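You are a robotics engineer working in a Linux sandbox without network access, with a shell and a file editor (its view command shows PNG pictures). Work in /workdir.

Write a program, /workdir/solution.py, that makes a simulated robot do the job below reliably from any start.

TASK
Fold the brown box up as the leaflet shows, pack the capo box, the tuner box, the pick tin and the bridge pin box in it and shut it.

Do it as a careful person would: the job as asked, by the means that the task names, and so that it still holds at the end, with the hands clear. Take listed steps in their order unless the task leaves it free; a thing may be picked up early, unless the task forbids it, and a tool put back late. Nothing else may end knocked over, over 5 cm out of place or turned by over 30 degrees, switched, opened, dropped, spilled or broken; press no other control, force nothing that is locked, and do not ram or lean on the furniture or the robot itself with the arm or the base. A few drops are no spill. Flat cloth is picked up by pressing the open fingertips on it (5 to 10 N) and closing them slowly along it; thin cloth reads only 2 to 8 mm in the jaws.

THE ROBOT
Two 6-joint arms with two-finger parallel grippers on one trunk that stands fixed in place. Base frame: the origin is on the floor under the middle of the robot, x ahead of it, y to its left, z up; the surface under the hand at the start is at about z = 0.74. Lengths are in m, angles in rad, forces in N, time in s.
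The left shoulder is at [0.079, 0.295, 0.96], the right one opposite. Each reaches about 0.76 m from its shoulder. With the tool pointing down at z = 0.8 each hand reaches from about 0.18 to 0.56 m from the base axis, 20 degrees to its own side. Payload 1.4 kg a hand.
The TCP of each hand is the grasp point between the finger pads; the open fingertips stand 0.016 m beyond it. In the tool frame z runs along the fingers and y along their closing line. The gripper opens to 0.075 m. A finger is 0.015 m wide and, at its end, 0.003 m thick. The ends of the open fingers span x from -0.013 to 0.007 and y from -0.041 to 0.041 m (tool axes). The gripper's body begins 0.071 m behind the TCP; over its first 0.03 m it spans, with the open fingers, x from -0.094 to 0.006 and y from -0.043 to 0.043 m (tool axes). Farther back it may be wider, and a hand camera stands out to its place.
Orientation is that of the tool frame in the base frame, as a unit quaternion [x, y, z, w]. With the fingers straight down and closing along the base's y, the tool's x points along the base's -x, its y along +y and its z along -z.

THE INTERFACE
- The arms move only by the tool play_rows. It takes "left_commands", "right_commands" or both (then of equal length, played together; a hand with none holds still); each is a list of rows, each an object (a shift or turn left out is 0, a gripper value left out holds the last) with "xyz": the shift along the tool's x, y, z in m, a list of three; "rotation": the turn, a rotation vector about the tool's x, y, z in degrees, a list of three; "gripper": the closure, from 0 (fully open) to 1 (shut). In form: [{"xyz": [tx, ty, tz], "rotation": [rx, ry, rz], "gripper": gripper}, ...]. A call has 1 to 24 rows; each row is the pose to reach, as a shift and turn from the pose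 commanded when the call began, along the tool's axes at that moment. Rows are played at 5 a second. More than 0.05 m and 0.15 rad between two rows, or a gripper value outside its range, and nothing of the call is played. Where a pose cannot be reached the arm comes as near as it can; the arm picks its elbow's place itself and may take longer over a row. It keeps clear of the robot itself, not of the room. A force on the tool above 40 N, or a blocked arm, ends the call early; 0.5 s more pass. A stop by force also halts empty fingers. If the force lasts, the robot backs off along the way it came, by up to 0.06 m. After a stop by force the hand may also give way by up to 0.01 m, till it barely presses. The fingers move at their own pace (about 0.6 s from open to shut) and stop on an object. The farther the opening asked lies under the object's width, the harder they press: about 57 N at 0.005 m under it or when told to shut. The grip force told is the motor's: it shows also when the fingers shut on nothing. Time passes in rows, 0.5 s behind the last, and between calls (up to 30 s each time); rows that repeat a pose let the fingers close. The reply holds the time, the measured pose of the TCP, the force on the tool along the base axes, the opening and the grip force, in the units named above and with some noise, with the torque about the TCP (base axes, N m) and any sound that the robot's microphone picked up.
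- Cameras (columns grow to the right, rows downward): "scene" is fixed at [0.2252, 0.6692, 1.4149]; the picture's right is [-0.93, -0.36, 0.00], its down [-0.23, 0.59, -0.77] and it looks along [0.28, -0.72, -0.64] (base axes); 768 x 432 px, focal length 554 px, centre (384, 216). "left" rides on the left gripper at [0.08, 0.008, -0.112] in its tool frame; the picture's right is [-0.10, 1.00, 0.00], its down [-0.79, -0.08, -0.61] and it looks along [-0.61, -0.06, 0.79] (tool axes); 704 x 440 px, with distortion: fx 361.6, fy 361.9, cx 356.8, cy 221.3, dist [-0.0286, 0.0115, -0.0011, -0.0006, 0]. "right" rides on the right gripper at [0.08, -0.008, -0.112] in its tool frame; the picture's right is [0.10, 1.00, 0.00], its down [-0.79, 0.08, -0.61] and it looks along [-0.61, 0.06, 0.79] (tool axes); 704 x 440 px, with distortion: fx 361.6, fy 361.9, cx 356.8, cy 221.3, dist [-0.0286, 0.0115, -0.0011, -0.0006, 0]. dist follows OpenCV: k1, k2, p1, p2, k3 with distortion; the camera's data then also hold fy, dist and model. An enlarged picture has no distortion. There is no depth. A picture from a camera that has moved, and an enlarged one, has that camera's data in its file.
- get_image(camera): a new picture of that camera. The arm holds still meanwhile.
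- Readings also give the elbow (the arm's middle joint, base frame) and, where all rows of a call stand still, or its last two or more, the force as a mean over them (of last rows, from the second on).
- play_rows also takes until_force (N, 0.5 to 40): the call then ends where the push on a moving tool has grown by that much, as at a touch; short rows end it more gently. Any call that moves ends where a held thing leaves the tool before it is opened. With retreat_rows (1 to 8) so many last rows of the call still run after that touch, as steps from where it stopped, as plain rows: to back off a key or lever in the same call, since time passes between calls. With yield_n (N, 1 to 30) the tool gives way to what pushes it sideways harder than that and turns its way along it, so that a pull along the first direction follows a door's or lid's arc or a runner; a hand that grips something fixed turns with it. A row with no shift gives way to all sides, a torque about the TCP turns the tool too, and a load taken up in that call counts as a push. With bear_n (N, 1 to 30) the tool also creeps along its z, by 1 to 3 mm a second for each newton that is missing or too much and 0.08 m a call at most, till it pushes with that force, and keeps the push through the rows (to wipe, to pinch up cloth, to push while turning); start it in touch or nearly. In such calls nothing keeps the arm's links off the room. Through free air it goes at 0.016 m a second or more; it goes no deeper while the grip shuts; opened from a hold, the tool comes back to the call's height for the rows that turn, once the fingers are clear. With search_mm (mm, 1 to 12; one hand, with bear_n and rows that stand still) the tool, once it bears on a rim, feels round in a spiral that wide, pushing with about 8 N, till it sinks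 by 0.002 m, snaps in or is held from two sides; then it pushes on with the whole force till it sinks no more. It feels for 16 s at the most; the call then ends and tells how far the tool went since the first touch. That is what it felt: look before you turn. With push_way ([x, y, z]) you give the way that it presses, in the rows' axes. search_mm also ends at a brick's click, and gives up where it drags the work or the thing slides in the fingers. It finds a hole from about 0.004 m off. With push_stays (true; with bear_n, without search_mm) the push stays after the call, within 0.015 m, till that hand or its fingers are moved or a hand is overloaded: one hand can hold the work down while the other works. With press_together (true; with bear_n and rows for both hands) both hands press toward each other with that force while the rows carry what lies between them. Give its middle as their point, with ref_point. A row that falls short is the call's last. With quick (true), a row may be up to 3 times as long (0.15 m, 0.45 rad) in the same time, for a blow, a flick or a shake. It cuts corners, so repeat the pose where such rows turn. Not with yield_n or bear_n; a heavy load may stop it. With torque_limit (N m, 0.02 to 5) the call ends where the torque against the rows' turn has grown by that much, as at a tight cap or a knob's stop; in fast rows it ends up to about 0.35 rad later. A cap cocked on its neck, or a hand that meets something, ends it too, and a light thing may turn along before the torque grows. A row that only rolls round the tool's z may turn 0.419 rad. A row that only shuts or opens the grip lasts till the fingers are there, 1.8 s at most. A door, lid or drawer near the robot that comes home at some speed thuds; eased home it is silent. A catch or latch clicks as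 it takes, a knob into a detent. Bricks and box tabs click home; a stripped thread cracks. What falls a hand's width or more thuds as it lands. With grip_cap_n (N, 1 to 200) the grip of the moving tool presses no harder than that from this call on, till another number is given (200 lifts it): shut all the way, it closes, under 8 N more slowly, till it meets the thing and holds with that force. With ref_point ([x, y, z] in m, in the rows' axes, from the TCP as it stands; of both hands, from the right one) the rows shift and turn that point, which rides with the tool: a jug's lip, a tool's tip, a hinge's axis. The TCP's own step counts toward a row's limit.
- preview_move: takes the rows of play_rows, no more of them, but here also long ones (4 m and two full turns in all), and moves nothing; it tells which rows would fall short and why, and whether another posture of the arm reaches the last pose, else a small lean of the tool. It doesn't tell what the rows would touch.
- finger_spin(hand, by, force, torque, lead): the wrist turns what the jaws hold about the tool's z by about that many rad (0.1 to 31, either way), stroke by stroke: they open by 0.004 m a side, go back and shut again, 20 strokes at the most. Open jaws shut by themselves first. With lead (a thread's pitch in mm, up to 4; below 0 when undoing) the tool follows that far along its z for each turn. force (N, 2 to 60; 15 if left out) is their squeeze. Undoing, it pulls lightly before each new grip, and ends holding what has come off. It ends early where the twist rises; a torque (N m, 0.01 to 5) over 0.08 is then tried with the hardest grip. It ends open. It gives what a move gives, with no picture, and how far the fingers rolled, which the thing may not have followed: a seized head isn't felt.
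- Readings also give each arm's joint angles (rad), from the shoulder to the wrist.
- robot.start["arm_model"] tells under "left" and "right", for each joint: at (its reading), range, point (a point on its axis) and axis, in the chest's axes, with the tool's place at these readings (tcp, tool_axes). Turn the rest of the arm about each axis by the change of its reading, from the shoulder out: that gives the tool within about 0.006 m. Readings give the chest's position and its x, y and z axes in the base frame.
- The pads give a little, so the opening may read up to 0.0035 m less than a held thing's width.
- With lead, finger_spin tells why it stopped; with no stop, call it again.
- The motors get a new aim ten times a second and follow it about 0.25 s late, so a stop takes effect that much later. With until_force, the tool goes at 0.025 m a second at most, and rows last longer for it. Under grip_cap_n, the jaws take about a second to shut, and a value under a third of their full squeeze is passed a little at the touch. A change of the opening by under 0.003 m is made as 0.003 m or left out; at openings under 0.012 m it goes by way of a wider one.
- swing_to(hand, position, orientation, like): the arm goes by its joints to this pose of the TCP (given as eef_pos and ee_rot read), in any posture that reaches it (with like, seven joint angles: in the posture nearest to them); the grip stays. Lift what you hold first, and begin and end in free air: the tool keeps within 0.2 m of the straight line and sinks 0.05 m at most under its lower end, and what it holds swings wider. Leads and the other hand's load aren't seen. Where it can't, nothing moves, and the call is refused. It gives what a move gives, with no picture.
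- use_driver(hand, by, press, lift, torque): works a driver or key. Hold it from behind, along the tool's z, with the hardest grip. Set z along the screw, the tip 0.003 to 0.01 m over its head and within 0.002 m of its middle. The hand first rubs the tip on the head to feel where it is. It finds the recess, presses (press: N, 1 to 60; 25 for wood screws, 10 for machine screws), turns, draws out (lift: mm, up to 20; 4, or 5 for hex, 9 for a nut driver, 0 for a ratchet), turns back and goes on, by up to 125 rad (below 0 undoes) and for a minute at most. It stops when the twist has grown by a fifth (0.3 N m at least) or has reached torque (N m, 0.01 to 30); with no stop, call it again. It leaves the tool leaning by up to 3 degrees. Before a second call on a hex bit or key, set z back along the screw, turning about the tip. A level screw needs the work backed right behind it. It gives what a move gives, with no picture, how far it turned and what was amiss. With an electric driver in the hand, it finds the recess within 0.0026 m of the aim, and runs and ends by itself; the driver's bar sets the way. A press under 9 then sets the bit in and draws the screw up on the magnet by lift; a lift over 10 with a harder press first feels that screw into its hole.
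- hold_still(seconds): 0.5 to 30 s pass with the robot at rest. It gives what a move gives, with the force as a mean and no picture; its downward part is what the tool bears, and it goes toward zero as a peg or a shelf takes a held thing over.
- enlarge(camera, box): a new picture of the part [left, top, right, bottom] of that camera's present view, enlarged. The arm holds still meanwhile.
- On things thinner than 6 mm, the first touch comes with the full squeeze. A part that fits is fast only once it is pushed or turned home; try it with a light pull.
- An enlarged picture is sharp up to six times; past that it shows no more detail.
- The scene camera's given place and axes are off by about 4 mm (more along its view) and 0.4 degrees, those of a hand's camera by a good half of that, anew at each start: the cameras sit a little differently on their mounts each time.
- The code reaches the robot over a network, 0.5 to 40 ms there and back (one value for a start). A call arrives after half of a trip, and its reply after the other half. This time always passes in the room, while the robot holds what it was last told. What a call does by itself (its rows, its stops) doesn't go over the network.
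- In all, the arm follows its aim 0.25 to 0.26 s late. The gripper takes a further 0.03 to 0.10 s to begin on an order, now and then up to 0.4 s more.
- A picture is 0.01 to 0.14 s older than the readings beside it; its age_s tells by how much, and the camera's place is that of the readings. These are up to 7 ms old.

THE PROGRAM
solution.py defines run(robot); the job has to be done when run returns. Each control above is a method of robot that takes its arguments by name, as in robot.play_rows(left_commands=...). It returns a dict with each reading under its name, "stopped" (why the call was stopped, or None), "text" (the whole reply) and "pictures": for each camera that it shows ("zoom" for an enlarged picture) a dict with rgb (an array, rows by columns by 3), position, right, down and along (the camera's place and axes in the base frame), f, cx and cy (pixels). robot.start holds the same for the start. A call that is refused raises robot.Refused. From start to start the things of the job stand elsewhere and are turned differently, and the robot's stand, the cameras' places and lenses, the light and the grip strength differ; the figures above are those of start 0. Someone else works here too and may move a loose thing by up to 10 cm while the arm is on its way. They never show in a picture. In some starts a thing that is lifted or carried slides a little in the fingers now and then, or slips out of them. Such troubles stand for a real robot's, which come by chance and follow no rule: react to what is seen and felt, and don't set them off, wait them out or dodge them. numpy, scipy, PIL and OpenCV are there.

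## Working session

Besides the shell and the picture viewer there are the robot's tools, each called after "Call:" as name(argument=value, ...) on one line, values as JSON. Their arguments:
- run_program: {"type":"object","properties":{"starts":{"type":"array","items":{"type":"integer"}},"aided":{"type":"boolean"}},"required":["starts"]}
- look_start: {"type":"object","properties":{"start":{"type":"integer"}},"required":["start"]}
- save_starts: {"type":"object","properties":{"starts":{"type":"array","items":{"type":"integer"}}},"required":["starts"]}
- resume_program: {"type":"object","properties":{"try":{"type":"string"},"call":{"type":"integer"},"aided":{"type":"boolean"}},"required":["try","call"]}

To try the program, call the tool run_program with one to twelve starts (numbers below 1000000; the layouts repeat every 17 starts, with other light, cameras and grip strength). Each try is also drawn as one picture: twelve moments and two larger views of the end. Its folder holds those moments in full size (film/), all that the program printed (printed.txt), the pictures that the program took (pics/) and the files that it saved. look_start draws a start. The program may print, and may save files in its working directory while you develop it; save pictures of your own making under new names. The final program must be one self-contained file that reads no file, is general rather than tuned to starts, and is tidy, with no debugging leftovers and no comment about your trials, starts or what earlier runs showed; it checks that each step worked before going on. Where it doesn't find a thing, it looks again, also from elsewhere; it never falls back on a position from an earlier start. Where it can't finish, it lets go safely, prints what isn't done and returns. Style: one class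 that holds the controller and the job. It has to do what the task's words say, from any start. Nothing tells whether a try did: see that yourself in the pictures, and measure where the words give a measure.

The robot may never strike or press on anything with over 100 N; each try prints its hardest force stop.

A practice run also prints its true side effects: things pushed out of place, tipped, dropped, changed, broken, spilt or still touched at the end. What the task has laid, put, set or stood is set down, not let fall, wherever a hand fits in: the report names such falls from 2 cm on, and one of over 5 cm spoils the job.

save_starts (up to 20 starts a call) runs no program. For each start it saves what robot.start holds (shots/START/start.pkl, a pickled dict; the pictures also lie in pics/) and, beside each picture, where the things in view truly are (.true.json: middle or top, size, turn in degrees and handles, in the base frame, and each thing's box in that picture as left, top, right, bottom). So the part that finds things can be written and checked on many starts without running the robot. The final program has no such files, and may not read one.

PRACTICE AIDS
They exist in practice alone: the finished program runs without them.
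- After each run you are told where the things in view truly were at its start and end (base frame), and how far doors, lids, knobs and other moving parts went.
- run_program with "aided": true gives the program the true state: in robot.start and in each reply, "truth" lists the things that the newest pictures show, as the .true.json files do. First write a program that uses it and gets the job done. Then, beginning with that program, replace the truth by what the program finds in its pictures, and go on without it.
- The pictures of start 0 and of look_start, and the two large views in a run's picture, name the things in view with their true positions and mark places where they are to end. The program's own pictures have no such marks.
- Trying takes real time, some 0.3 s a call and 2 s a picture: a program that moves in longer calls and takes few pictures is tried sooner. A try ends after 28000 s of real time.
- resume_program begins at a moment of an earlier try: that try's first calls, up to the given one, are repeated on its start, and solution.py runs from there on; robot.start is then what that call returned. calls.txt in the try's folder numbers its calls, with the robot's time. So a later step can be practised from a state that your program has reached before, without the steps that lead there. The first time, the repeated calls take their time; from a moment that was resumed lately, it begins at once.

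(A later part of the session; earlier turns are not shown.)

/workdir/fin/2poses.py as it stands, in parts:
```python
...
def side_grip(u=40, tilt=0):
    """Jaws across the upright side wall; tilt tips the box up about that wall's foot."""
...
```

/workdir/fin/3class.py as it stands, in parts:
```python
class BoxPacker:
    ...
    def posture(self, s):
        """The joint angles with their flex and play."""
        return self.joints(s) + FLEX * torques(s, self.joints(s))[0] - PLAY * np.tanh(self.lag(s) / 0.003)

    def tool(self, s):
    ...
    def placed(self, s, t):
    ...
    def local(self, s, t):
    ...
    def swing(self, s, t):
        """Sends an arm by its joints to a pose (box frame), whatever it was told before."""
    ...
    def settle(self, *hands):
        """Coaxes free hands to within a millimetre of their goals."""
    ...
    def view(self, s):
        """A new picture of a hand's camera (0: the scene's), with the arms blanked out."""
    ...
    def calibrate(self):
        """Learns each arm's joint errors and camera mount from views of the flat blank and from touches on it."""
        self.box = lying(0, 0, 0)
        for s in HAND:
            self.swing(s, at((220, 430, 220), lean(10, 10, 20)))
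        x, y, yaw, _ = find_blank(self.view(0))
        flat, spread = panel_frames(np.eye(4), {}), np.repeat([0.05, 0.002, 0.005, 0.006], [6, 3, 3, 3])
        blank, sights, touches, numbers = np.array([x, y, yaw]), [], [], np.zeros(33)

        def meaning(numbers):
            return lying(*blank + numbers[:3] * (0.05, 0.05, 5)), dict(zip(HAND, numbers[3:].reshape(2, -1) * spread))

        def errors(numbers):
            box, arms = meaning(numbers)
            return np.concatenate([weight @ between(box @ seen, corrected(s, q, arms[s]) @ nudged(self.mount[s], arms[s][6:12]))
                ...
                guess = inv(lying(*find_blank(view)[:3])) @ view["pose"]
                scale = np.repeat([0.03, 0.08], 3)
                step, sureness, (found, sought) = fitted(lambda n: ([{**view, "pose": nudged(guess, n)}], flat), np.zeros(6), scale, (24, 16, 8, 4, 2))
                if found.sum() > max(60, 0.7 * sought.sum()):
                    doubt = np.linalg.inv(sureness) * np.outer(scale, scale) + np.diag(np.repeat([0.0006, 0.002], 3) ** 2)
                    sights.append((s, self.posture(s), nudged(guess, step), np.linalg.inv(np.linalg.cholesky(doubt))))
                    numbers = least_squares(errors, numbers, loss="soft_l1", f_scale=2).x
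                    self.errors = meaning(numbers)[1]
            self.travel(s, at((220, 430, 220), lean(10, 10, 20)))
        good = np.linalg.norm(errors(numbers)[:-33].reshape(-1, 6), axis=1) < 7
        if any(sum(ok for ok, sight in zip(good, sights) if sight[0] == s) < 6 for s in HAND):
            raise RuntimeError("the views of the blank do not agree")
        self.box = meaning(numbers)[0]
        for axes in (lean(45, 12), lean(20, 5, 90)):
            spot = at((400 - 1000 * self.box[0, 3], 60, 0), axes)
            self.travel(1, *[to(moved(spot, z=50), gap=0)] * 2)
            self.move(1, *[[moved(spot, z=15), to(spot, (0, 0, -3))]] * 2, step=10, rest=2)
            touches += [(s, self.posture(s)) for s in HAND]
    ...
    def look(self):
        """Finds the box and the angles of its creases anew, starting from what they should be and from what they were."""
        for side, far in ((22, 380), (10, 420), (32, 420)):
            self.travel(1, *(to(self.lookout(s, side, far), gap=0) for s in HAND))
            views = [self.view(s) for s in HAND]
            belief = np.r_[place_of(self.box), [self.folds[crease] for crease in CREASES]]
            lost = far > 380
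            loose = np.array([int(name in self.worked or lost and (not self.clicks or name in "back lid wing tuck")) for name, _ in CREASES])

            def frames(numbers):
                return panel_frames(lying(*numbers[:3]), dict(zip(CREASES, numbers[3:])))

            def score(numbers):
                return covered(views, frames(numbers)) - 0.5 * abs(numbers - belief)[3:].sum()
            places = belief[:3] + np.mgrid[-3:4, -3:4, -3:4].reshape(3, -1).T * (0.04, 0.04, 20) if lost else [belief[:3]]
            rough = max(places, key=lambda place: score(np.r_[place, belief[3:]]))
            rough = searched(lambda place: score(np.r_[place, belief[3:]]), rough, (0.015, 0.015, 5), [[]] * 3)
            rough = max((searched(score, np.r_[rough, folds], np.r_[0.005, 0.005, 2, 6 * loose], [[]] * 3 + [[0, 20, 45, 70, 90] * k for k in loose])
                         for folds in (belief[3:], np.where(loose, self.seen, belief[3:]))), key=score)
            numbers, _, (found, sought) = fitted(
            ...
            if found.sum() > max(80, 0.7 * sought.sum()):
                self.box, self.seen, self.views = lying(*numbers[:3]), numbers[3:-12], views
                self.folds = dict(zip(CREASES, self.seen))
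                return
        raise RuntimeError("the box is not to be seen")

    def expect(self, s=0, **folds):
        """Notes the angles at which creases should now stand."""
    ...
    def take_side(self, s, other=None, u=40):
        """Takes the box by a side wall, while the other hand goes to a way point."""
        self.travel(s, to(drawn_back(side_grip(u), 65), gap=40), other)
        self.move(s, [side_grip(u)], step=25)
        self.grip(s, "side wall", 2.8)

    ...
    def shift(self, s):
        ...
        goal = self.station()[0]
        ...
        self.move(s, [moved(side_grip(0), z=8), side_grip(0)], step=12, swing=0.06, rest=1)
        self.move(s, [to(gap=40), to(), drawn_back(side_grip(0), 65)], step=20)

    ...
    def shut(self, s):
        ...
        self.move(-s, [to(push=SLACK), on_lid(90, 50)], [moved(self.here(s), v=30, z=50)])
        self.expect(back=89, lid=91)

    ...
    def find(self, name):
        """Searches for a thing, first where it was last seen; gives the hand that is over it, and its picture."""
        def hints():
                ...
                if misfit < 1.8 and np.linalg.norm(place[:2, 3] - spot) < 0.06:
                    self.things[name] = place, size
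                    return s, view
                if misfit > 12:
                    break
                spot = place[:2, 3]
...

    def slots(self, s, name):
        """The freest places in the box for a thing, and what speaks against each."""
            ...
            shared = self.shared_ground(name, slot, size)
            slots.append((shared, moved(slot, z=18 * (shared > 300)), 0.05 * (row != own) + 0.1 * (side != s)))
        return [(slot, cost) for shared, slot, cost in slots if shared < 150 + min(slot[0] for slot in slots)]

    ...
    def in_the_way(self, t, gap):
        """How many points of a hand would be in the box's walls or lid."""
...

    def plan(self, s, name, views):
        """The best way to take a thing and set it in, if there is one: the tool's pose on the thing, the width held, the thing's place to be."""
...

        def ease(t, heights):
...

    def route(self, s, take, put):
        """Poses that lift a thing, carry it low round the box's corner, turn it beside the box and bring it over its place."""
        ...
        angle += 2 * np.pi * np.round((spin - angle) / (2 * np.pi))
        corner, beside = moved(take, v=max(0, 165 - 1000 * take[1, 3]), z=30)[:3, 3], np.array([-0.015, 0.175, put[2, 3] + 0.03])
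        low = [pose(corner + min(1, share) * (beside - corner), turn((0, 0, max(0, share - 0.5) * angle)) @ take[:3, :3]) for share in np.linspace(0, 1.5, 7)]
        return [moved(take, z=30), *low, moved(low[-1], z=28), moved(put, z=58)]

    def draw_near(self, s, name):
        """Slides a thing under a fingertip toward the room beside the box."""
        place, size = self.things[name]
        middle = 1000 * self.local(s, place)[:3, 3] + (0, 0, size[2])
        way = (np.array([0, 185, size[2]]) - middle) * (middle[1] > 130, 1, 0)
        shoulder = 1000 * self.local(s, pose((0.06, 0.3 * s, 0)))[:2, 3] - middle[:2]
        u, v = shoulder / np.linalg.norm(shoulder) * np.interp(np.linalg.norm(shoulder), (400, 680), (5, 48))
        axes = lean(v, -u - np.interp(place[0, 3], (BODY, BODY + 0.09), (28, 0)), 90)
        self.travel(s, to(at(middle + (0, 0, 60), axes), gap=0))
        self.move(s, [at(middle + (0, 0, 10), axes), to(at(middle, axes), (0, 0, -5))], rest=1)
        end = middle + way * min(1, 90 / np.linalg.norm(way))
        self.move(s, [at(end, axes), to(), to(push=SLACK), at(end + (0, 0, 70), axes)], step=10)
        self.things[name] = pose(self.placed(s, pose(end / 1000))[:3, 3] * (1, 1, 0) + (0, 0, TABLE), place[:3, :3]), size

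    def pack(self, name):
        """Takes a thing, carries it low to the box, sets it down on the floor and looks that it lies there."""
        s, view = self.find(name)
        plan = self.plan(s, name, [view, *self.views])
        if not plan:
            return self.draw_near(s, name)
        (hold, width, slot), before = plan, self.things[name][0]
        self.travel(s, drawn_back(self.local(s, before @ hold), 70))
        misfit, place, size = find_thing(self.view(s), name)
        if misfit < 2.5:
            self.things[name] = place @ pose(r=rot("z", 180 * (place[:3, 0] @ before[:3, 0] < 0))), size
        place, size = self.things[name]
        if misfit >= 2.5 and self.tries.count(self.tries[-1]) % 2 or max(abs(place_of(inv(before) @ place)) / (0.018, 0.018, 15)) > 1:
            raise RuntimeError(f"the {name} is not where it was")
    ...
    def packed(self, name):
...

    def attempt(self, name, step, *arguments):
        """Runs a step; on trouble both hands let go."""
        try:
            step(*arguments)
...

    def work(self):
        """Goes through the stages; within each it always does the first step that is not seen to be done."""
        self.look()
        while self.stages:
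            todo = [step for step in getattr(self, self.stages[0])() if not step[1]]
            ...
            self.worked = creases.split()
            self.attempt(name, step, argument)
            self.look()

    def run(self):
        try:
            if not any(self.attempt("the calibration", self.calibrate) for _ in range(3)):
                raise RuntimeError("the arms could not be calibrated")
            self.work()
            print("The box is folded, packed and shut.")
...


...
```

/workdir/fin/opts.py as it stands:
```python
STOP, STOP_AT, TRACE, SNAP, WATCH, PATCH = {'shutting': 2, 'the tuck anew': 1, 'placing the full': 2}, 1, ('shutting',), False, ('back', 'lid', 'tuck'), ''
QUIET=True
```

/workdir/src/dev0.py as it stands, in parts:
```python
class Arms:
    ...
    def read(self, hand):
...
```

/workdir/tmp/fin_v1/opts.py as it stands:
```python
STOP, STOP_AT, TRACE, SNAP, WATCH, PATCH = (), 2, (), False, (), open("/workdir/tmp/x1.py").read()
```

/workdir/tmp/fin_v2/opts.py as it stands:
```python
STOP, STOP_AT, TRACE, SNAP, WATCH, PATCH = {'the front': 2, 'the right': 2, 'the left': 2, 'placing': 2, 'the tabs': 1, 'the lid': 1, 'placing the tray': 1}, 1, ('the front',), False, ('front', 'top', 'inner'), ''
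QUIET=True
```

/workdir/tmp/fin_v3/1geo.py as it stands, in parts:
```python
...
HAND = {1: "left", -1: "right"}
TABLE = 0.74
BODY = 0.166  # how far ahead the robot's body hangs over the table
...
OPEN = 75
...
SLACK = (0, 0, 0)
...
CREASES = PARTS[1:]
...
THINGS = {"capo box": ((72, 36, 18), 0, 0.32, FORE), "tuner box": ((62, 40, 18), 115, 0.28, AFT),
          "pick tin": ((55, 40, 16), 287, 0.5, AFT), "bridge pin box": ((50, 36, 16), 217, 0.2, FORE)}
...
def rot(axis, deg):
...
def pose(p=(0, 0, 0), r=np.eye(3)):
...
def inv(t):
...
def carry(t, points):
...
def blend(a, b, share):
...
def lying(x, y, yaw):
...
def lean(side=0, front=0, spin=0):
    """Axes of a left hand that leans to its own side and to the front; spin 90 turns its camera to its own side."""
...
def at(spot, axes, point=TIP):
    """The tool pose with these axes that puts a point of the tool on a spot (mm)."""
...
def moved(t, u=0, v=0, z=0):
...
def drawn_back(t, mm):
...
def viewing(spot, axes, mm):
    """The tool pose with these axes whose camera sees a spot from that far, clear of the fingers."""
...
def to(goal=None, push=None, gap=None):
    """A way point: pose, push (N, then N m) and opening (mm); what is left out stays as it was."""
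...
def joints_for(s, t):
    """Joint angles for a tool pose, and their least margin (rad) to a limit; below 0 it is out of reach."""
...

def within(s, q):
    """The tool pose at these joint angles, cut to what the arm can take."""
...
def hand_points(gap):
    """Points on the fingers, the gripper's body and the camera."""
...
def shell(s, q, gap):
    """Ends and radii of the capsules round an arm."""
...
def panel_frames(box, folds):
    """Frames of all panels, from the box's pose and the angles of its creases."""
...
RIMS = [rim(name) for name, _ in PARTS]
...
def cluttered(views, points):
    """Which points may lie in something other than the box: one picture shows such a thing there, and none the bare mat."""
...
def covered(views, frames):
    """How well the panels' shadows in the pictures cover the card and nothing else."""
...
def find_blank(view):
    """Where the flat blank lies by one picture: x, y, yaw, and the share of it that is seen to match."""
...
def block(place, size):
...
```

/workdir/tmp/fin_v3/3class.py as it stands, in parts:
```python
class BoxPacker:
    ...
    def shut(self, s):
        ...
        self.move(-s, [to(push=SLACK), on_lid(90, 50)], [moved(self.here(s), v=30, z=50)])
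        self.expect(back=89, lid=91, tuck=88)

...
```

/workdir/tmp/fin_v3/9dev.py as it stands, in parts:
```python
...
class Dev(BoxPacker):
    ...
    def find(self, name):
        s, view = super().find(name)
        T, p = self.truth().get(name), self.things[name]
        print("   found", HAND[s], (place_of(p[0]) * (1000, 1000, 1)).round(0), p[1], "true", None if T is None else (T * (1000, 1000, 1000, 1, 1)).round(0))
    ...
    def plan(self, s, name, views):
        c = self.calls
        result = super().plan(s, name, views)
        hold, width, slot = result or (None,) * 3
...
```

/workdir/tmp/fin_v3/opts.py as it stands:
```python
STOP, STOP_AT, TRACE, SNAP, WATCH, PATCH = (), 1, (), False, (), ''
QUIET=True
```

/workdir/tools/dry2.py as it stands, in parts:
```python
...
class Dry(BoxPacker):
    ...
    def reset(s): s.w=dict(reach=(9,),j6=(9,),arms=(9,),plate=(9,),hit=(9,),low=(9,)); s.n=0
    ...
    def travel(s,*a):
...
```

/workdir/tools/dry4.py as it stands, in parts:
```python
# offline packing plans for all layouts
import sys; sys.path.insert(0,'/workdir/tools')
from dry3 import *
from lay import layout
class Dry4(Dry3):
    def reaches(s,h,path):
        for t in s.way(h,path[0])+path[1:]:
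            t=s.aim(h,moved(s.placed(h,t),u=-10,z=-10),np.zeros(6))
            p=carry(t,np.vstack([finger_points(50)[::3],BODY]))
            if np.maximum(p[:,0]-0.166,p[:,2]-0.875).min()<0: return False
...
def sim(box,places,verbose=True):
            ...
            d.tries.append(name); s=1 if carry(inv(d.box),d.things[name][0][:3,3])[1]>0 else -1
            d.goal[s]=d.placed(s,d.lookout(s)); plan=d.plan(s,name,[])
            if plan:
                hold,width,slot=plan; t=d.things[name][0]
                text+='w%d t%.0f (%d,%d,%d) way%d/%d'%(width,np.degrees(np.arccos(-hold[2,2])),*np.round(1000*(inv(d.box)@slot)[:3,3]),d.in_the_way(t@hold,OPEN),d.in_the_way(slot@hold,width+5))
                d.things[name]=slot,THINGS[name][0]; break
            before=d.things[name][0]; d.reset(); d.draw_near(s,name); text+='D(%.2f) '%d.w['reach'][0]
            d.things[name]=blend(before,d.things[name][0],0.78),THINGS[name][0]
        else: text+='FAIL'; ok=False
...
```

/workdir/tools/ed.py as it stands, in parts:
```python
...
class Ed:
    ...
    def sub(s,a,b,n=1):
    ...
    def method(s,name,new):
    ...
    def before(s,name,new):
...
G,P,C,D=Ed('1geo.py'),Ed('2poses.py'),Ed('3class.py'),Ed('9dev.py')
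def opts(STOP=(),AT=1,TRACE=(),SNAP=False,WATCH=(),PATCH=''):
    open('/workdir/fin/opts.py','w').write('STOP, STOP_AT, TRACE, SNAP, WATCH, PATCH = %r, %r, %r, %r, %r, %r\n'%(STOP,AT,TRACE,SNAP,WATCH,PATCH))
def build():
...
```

View /workdir/tmp/m.png

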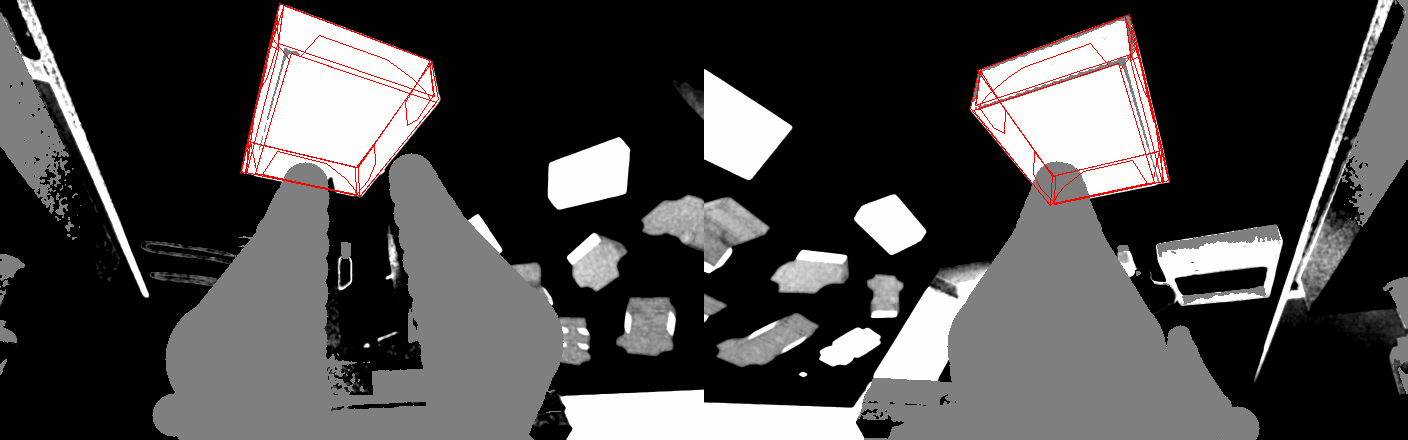

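```bash
cd /workdir && cp -r fin tmp/fin_v4 && cat > /tmp/e.py <<'E'
import sys; sys.path.insert(0,'/workdir/tools')
from ed import *
C.sub('''            def frames(numbers):
                return panel_frames(lying(*numbers[:3]), dict(zip(CREASES, numbers[3:])))

            def score(numbers):
                return covered(views, frames(numbers)) - 0.5 * abs(numbers - belief)[3:].sum()
''','''            former = np.where(loose, self.seen, belief[3:])

            def frames(numbers):
                return panel_frames(lying(*numbers[:3]), dict(zip(CREASES, numbers[3:])))

            def score(numbers):
                return covered(views, frames(numbers)) - 0.5 * min(abs(numbers - belief)[3:].sum(), 70 + abs(numbers[3:] - former).sum())
''')
C.sub("for folds in (belief[3:], np.where(loose, self.seen, belief[3:]))), key=score)","for folds in (belief[3:], former)), key=score)")
C.sub("self.expect(back=89, lid=91)","self.expect(back=89, lid=91, tuck=88)")
C.sub('''        self.box = lying(0, 0, 0)
        for s in HAND:
            self.swing(s, at((220, 430, 220), lean(10, 10, 20)))
        x, y, yaw, _ = find_blank(self.view(0))
''','''        self.box, parked = lying(0, 0, 0), at((220, 430, 220), lean(10, 10, 20))
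        for s in HAND:
            self.swing(s, parked)
        self.travel(1, *[to(viewing((420, 20, 15), lean(18, 10, 60), 420), gap=0)] * 2)
        x, y, yaw, _ = max((find_blank(self.view(s)) for s in HAND), key=lambda match: match[3])
        self.travel(-1, parked)
''')
C.sub("            self.travel(s, at((220, 430, 220), lean(10, 10, 20)))\n","            self.travel(s, parked)\n")
E
python3 /tmp/e.py; time python3 tools/dry4.py 0.395; sed -n 40,70p tools/dry2.py
```

```text
0 capo:w36 t5 (-26,32,3) way0/0 | tuner:w40 t15 (23,-37,3) way0/0 | pick:D(0.34) w40 t20 (23,41,3) way0/0 | bridge:D(0.23) w36 t20 (-26,-43,3) way0/0
1 capo:w36 t0 (-26,32,3) way0/0 | tuner:w40 t15 (23,-37,3) way0/0 | pick:D(0.35) w40 t20 (23,40,3) way0/0 | bridge:w36 t20 (-26,-43,3) way0/0
2 capo:w36 t0 (-26,32,3) way0/0 | tuner:w40 t10 (23,-37,3) way0/0 | pick:w40 t10 (23,40,3) way0/0 | bridge:w50 t20 (-26,-43,3) way0/0
3 capo:D(0.42) w36 t0 (-26,32,3) way0/0 | tuner:w40 t15 (23,-37,3) way0/0 | pick:w40 t0 (23,41,3) way0/0 | bridge:w36 t0 (-26,-43,3) way0/0
4 capo:w36 t0 (-26,32,3) way0/0 | tuner:w40 t15 (23,-37,3) way0/0 | pick:w40 t0 (23,41,3) way0/0 | bridge:w36 t0 (-26,-43,3) way0/0
5 capo:w36 t0 (-26,32,3) way0/0 | tuner:w40 t10 (23,-37,3) way0/0 | pick:D(0.48) w40 t10 (23,40,3) way0/0 | bridge:w36 t0 (-26,-43,3) way0/0
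6 capo:w36 t0 (-26,32,3) way0/0 | tuner:w40 t10 (23,-37,3) way0/0 | pick:w40 t10 (23,40,3) way0/0 | bridge:w36 t0 (-26,-43,3) way0/0
7 capo:w36 t0 (-26,32,3) way0/0 | tuner:w40 t10 (23,-37,3) way0/0 | pick:w40 t10 (23,40,3) way0/0 | bridge:w36 t5 (-26,-43,3) way0/0
8 capo:w36 t0 (-26,32,3) way0/0 | tuner:w40 t15 (23,-37,3) way0/0 | pick:w40 t0 (23,41,3) way0/0 | bridge:w36 t0 (-26,-43,3) way0/0
9 capo:w36 t5 (-26,32,3) way0/0 | tuner:w40 t20 (23,-37,3) way0/0 | pick:w40 t15 (23,40,3) way0/0 | bridge:w36 t0 (-26,-43,3) way0/0
10 capo:w36 t5 (-26,32,3) way0/0 | tuner:w40 t20 (23,-37,3) way0/0 | pick:w40 t15 (23,40,3) way0/0 | bridge:w36 t0 (-26,-43,3) way0/0
11 capo:w36 t5 (-26,32,3) way0/0 | tuner:w40 t20 (23,-37,3) way0/0 | pick:w40 t20 (23,40,3) way0/0 | bridge:w36 t0 (-26,-43,3) way0/0
12 capo:w36 t5 (-26,32,3) way0/0 | tuner:w40 t20 (23,-37,3) way0/0 | pick:w40 t15 (23,40,3) way0/0 | bridge:w36 t0 (-26,-43,3) way0/0
13 capo:w36 t0 (-26,32,3) way0/0 | tuner:w40 t5 (23,-37,3) way0/0 | pick:w40 t15 (23,40,3) way0/0 | bridge:w36 t20 (-26,-43,3) way0/0
14 capo:w36 t0 (-26,32,3) way0/0 | tuner:w40 t0 (23,-37,3) way0/0 | pick:w40 t15 (23,40,3) way0/0 | bridge:w36 t20 (-26,-43,3) way0/0
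15 capo:D(0.69) w36 t5 (-26,32,3) way0/0 | tuner:w40 t10 (23,-37,3) way0/0 | pick:w40 t15 (23,40,3) way0/0 | bridge:w36 t0 (-26,-43,3) way0/0
16 capo:w36 t0 (-26,32,3) way0/0 | tuner:w40 t10 (23,-37,3) way0/0 | pick:w40 t5 (23,40,3) way0/0 | bridge:w36 t0 (-26,-43,3) way0/0
            if k%2 and k<n-1: continue
            g={h:gaps[h][k] if h in gaps else s.gap[h] for h in HAND}; Q={h:joints_for(h,s.now[h]) for h in HAND}
            s.note('arms',apart(*[shell(h,Q[h][0],g[h]) for h in HAND]))
            for h in rows:
                q,m=Q[h]; s.note('reach',m,h,q.round(2)); s.note('j6',2.059-abs(q[5]),h)
                p=carry(s.now[h],np.vstack([finger_points(g[h])[::3],BODY]))
                s.note('plate',np.maximum(p[:,0]-0.166,p[:,2]-0.875).min(),h)
                if s.intravel:
                    s.note('low',p[:,2].min()-TABLE,h)
                    for F,o,part in zip(fr,OUTLINES,PARTS):
                        l=carry(inv(F),p)*1000; i=inside(o,l)
                        if i.any(): s.note('hit',abs(l[i,2]-1.4).min()/1000,h,part)
    def look(s): s.travel(1,*(to(s.lookout(h),gap=0) for h in HAND))
def prepared(box,stage):
    d=Dry(box)
    for h in HAND:
        if stage>=1: d.expect(h,side=18)
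        if stage>=2: d.expect(h,side=86,fear=-22,bear=-22)
        if stage>=3: d.expect(h,side=87,fear=85,bear=85)
        if stage>=4: d.expect(back=15,front=20,inner=59)
        if stage>=5: d.expect(front=89,top=82,inner=97); d.clicks=2
        if stage>=6: d.expect(back=45,lid=42)
        if stage>=8: d.expect(h,wing=92)
        if stage>=9: d.expect(tuck=50)
    return d
STAGE=dict(first=0,second=1,fold_ears=2,crease_ends=3,roll_front=4,latch=5,raise_lid=5,wing1=6,wing2=7,fold_tuck=8,shut=9)
def trial(box,op,s):
    d=prepared(box,STAGE[op])
    if op=='wing2': d.expect(-s,wing=92)
    getattr(d,dict(first='fold_side',second='fold_side',wing1='fold_wing',wing2='fold_wing').get(op,op))(s); d.look()
    return d
real	0m5.350s
user	0m5.445s
sys	0m0.068s
```

```bash
cd /workdir && cat > /tmp/e.py <<'E'
import sys; sys.path.insert(0,'/workdir/tools')
from ed import *
C.method('in_the_way','''    def in_the_way(self, s, t, gap):
        """How deep (mm) an arm with its tool at this pose would reach into the edges of the box's panels."""
        points = np.vstack([carry(frame, edge[::2]) for frame, (edge, _) in zip(panel_frames(self.box, self.folds), RIMS)])[:, None]
        ends, radii = shell(s, joints_for(s, t)[0], gap)
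        start, way = ends[:, 0], ends[:, 1] - ends[:, 0]
        share = np.clip(((points - start) * way).sum(2) / (way * way).sum(1), 0, 1)
        return max(0, 1000 * (radii - np.linalg.norm(points - start - share[..., None] * way, axis=2)).max() - 2)

    def crowding(self, s, name, t, gap):
        """What speaks against a hand at this pose by a thing: the box, and whatever else stands round the thing."""
        (place, size), points = self.things[name], carry(t, hand_points(gap))
        points = points[(points[:, 2] < TABLE + 0.075) & (abs(carry(inv(place), points)[:, :2]) > np.add(size[:2], 8) / 2000).any(1)]
        return 0.003 * cluttered(self.views, points).sum() + 0.012 * self.in_the_way(s, t, gap + 15)
''')
C.method('plan','''    def plan(self, s, name):
        """The best way to take a thing and set it in, if there is one: the tool's pose on the thing, the width held, the thing's place to be."""
        (place, size), plans, slots = self.things[name], [], self.slots(s, name)
        for quarter, tilt in [(quarter, tilt) for quarter in range(4) for tilt in range(0, 21, 5) if size[1 - quarter % 2] < 64]:
            width = size[1 - quarter % 2]
            hold = at((0, 0, size[2] / 2 + tilt / 18), rot("z", 90 * quarter) @ lean(0, tilt), (0.0005, 0, 0.009))
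            take = place @ hold
            reach = ease(s, take, moved(take, z=40), drawn_back(take, 70))
            if reach > 0:
                cost = self.crowding(s, name, take, width + 14) + 0.08 * (quarter % 2) + tilt / 1000
                for slot, against_it in slots:
                    margin = min(reach, ease(s, slot @ hold, moved(slot @ hold, z=60)))
                    if margin > 0:
                        plans.append((margin - cost - against_it - 0.003 * self.in_the_way(s, slot @ hold, width + 5), hold, width, slot))
        for merit, hold, width, slot in sorted(plans, key=lambda plan: -plan[0]):
            take, put = self.local(s, place @ hold), self.local(s, slot @ hold)
            if merit > -0.12 * self.tries.count(self.tries[-1]) and self.reaches(s, [drawn_back(take, 70), take, *self.route(s, take, put), put]):
                return hold, width, slot
''')
G.sub('''def within(s, q):''','''def ease(s, *poses):
    """The least margin (rad) that an arm has at these tool poses, as far as it matters."""
    angles, margins = zip(*(joints_for(s, t) for t in poses))
    return min(*margins, *(1.9 - abs(q[5]) for q in angles), 0.3)


def within(s, q):''')
C.sub('''        corner, beside = moved(take, v=max(0, 165 - 1000 * take[1, 3]), z=30)[:3, 3], np.array([-0.015, 0.175, put[2, 3] + 0.03])
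''','''        lift = moved(take, z=58 if take[1, 3] < 0.1 else 30)
        corner, beside = moved(lift, v=max(0, 165 - 1000 * take[1, 3]))[:3, 3], np.array([-0.015, 0.175, put[2, 3] + 0.03])
''')
C.sub("return [moved(take, z=30), *low,","return [lift, *low,")
C.method('draw_near','''    def draw_near(self, s, name):
        """Slides a thing toward the room beside the box: with the fingertips behind it where they fit, else pressing on its top."""
        (place, size), options = self.things[name], []
        corners = 1000 * block(self.local(s, place), size)
        middle = corners.mean(0) * (1, 1, 0)
        way = (np.array([0, 185, 0]) - middle) * (middle[1] > 130, 1, 0)
        far, way = np.clip(np.linalg.norm(way), 30, 80), way / np.linalg.norm(way)
        for behind, z, force in ((20 - ((corners - middle) @ way).min(), 7, 0), (8, size[2], 5)):
            start, end = middle - behind * way + (0, 0, z), middle + (far - max(behind - 20, 8)) * way + (0, 0, z)
            shoulder = 1000 * self.local(s, pose((0.06, 0.3 * s, 0)))[:2, 3] - start[:2]
            u, v = shoulder / np.linalg.norm(shoulder) * np.interp(np.linalg.norm(shoulder), (400, 680), (5, 48))
            front = -u - np.interp(carry(self.placed(s, pose(start / 1000)), (0, 0, 0))[0], (BODY, BODY + 0.09), (28, 0))
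            for spin in range(-90, 121, 30):
                path = [at(spot, lean(v, front, spin)) for spot in (start + (0, 0, 60), start, (start + end) / 2, end, end + (0, 0, 60))]
                poses = [self.placed(s, t) for t in path]
                if carry(poses[1], hand_points(0)[-30:])[:, 2].min() > TABLE + 0.03:
                    options.append((max(self.crowding(s, name, t, 0) for t in poses) + 0.03 * force - ease(s, *poses) - spin / 2000, force, path))
        for _, force, path in sorted(options, key=lambda option: option[0]):
            if self.reaches(s, path):
                self.travel(s, to(path[0], gap=0))
                self.move(s, [moved(path[1], z=18)])
                self.settle(s)
                self.move(s, [to(path[1], (0, 0, -force)), to(), path[3], to(), to(moved(path[3], *-4 * way), SLACK), path[4]], step=10)
                self.things[name] = pose(self.box[:3, :3] @ (far * way * (1, s, 0) / 1000)) @ place, size
                return
        raise RuntimeError(f"the {name} is out of reach")
''')
C.sub('''        s, view = self.find(name)
        plan = self.plan(s, name, [view, *self.views])
''','''        s = self.find(name)
        if self.packed(name):
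            return
        plan = self.plan(s, name)
''')
C.sub('''                    self.things[name] = place, size
                    return s, view
''','''                    self.things[name] = place, size
                    self.views.append(view)
                    return s
''')
C.sub("gives the hand that is over it, and its picture.","gives the hand that is over it.")
C.sub('''                self.box, self.seen, self.views = lying(*numbers[:3]), numbers[3:-12], views
''','''                box = lying(*numbers[:3])
                self.things.update({name: (box @ inv(self.box) @ place, size) for name, (place, size) in self.things.items() if self.packed(name)})
                self.box, self.seen, self.views = box, numbers[3:-12], views
''')
C.sub("self.travel(s, to(drawn_back(side_grip(u), 65), gap=40), other)","self.travel(s, to(drawn_back(side_grip(u), 65), gap=30 if self.clicks else 40), other)")
C.sub("self.move(s, [to(gap=40), to(), drawn_back(side_grip(0), 65)], step=20)","self.move(s, [to(gap=30), to(), drawn_back(side_grip(0), 65)], step=20)")
C.before('work','''    def insist(self, name, step):
        if not any(self.attempt(name, step) for _ in range(3)):
            raise RuntimeError(f"{name} failed again and again")
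''')
C.sub('''        self.look()
        while self.stages:''','''        self.insist("looking at the box", self.look)
        while self.stages:''')
C.sub('''            self.attempt(name, step, argument)
            self.look()
''','''            self.attempt(name, step, argument)
            self.insist("looking at the box", self.look)
''')
C.sub('''            if not any(self.attempt("the calibration", self.calibrate) for _ in range(3)):
                raise RuntimeError("the arms could not be calibrated")
''','''            self.insist("the calibration", self.calibrate)
''')
D.sub('''        s, view = super().find(name)
''','''        s = super().find(name)
''')
D.sub("        return s, view\n","        return s\n")
D.sub("def plan(self, s, name, views):","def plan(self, s, name):")
D.sub("super().plan(s, name, views)","super().plan(s, name)")
D.sub('''    def attempt(self, name, step, *arguments):
''','''    def attempt(self, name, step, *arguments):
        if name.startswith("looking"): return super().attempt(name, step)
''')
E
python3 /tmp/e.py
python3 - <<'E'
t=open('/workdir/tools/dry4.py').read()
t=t.replace("d.plan(s,name,[])","d.plan(s,name)").replace("d.in_the_way(t@hold,OPEN),d.in_the_way(slot@hold,width+5)","d.in_the_way(s,t@hold,width+29),d.in_the_way(s,slot@hold,width+5)")
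t=t.replace("""d.reset(); d.draw_near(s,name); text+='D(%.2f) '%d.w['reach'][0]
            d.things[name]=blend(before,d.things[name][0],0.78),THINGS[name][0]""","""d.reset(); d.draw_near(s,name); b=1000*(inv(d.box)@before)[:2,3]; text+='D(%d,%d %s r%.2f) '%(*b,d.how,d.w['reach'][0])""")
t=t.replace("class Dry4(Dry3):\n","""class Dry4(Dry3):
    def move(s,h,mine,*a,**k):
        if len(mine)==6: s.how='%s x%s way%d'%('top' if mine[0][1][2] else 'hook',mine[0][0][:3,0].round(1),max(s.in_the_way(h,s.placed(h,t),0) for t in (mine[0][0],mine[2])))
        super().move(h,mine,*a,**k)
""")
open('/workdir/tools/dry4.py','w').write(t)
E
time python3 tools/dry4.py 0.395
```

```text
0 capo:w36 t5 (-26,32,3) way0/0 | tuner:w40 t20 (23,-37,3) way0/11 | pick:D(251,248 hook x[ 0.  1. -0.] way0 r0.25) w55 t20 (23,41,3) way0/11 | bridge:D(259,-146 hook x[ 0.2  1.  -0.2] way0 r0.15) w36 t20 (-26,-43,3) way0/0
1 capo:w36 t0 (-26,32,3) way0/0 | tuner:w40 t0 (-26,-37,3) way0/0 | pick:D(215,167 hook x[ 0.1  1.  -0.1] way0 r0.26) w40 t20 (23,40,3) way0/13 | bridge:w36 t20 (23,-43,3) way0/13
2 capo:w36 t0 (-26,32,3) way0/0 | tuner:w40 t5 (-26,-37,3) way0/0 | pick:w40 t20 (23,40,3) way0/13 | bridge:w50 t20 (23,-43,3) way0/11
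3 capo:D(-120,240 hook x[-0.  1. -0.] way0 r0.37) w36 t0 (-26,32,3) way0/0 | tuner:w40 t20 (23,-37,3) way0/11 | pick:w40 t20 (23,41,3) way0/13 | bridge:w36 t0 (-26,-43,3) way0/0
4 capo:w36 t0 (-26,32,3) way0/0 | tuner:w40 t20 (23,-37,3) way0/11 | pick:w40 t20 (23,41,3) way0/13 | bridge:w36 t0 (-26,-43,3) way0/0
5 capo:w36 t0 (-26,32,3) way0/0 | tuner:w40 t0 (-26,-37,3) way0/0 | pick:D(-157,209 top x[-0.  1. -0.] way0 r0.49) w40 t15 (23,40,3) way0/15 | bridge:w36 t20 (23,-43,3) way0/13
6 capo:w36 t0 (-26,32,3) way0/0 | tuner:w40 t0 (-26,-37,3) way0/0 | pick:w40 t20 (23,40,3) way0/12 | bridge:w36 t10 (23,-43,3) way0/19
7 capo:w36 t0 (-26,32,3) way0/0 | tuner:w40 t0 (-26,-37,3) way0/0 | pick:w40 t20 (23,40,3) way0/13 | bridge:w36 t20 (23,-43,3) way0/13
8 capo:w36 t0 (-26,32,3) way0/0 | tuner:w40 t5 (-26,-37,3) way0/0 | pick:w40 t20 (23,41,3) way0/13 | bridge:w36 t20 (23,-43,3) way0/12
9 capo:w36 t5 (-26,32,3) way0/0 | tuner:w40 t20 (23,-37,3) way0/12 | pick:w40 t20 (23,40,3) way0/12 | bridge:w36 t0 (-26,-43,3) way0/0
10 capo:w36 t5 (-26,32,3) way0/0 | tuner:w40 t20 (23,-37,3) way0/12 | pick:w40 t20 (23,40,3) way0/12 | bridge:w36 t0 (-26,-43,3) way0/0
11 capo:w36 t5 (-26,32,3) way0/0 | tuner:w40 t20 (23,-37,3) way0/12 | pick:w40 t20 (23,40,3) way0/12 | bridge:w36 t0 (-26,-43,3) way0/0
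12 capo:w36 t5 (-26,32,3) way0/0 | tuner:w40 t20 (23,-37,3) way0/12 | pick:w40 t20 (23,40,3) way0/12 | bridge:w36 t0 (-26,-43,3) way0/0
13 capo:w36 t0 (-26,32,3) way0/0 | tuner:w40 t0 (-26,-37,3) way0/0 | pick:w40 t15 (23,40,3) way0/15 | bridge:w36 t20 (23,-43,3) way0/13
14 capo:w36 t0 (-26,32,3) way0/0 | tuner:w40 t0 (-26,-37,3) way0/0 | pick:w40 t20 (23,40,3) way0/12 | bridge:w36 t20 (23,-43,3) way0/13
15 capo:D(-133,163 top x[ 0.   1.  -0.1] way0 r0.68) w36 t5 (-26,32,3) way0/0 | tuner:w40 t20 (23,-37,3) way0/12 | pick:w40 t15 (23,40,3) way0/15 | bridge:w36 t0 (-26,-43,3) way0/0
16 capo:w36 t0 (-26,32,3) way0/0 | tuner:w40 t0 (-26,-37,3) way0/0 | pick:w40 t5 (23,40,3) way0/25 | bridge:w36 t20 (23,-43,3) way0/13
real	0m6.736s
user	0m6.689s
sys	0m0.098s
```

```bash
cd /workdir && cat > /tmp/e.py <<'E'
import sys; sys.path.insert(0,'/workdir/tools')
from ed import *
C.sub("0.05 * (row != own) + 0.1 * (side != s)","0.15 * (row != own) + 0.1 * (side != s)")
opts(); open('/workdir/fin/opts.py','a').write('QUIET=True\n'); build()
E
python3 /tmp/e.py; python3 tools/dry4.py 0.385 | cut -c1-230 | grep -c "tuner:w40 t[0-9]* (23"
```

```text
17
```

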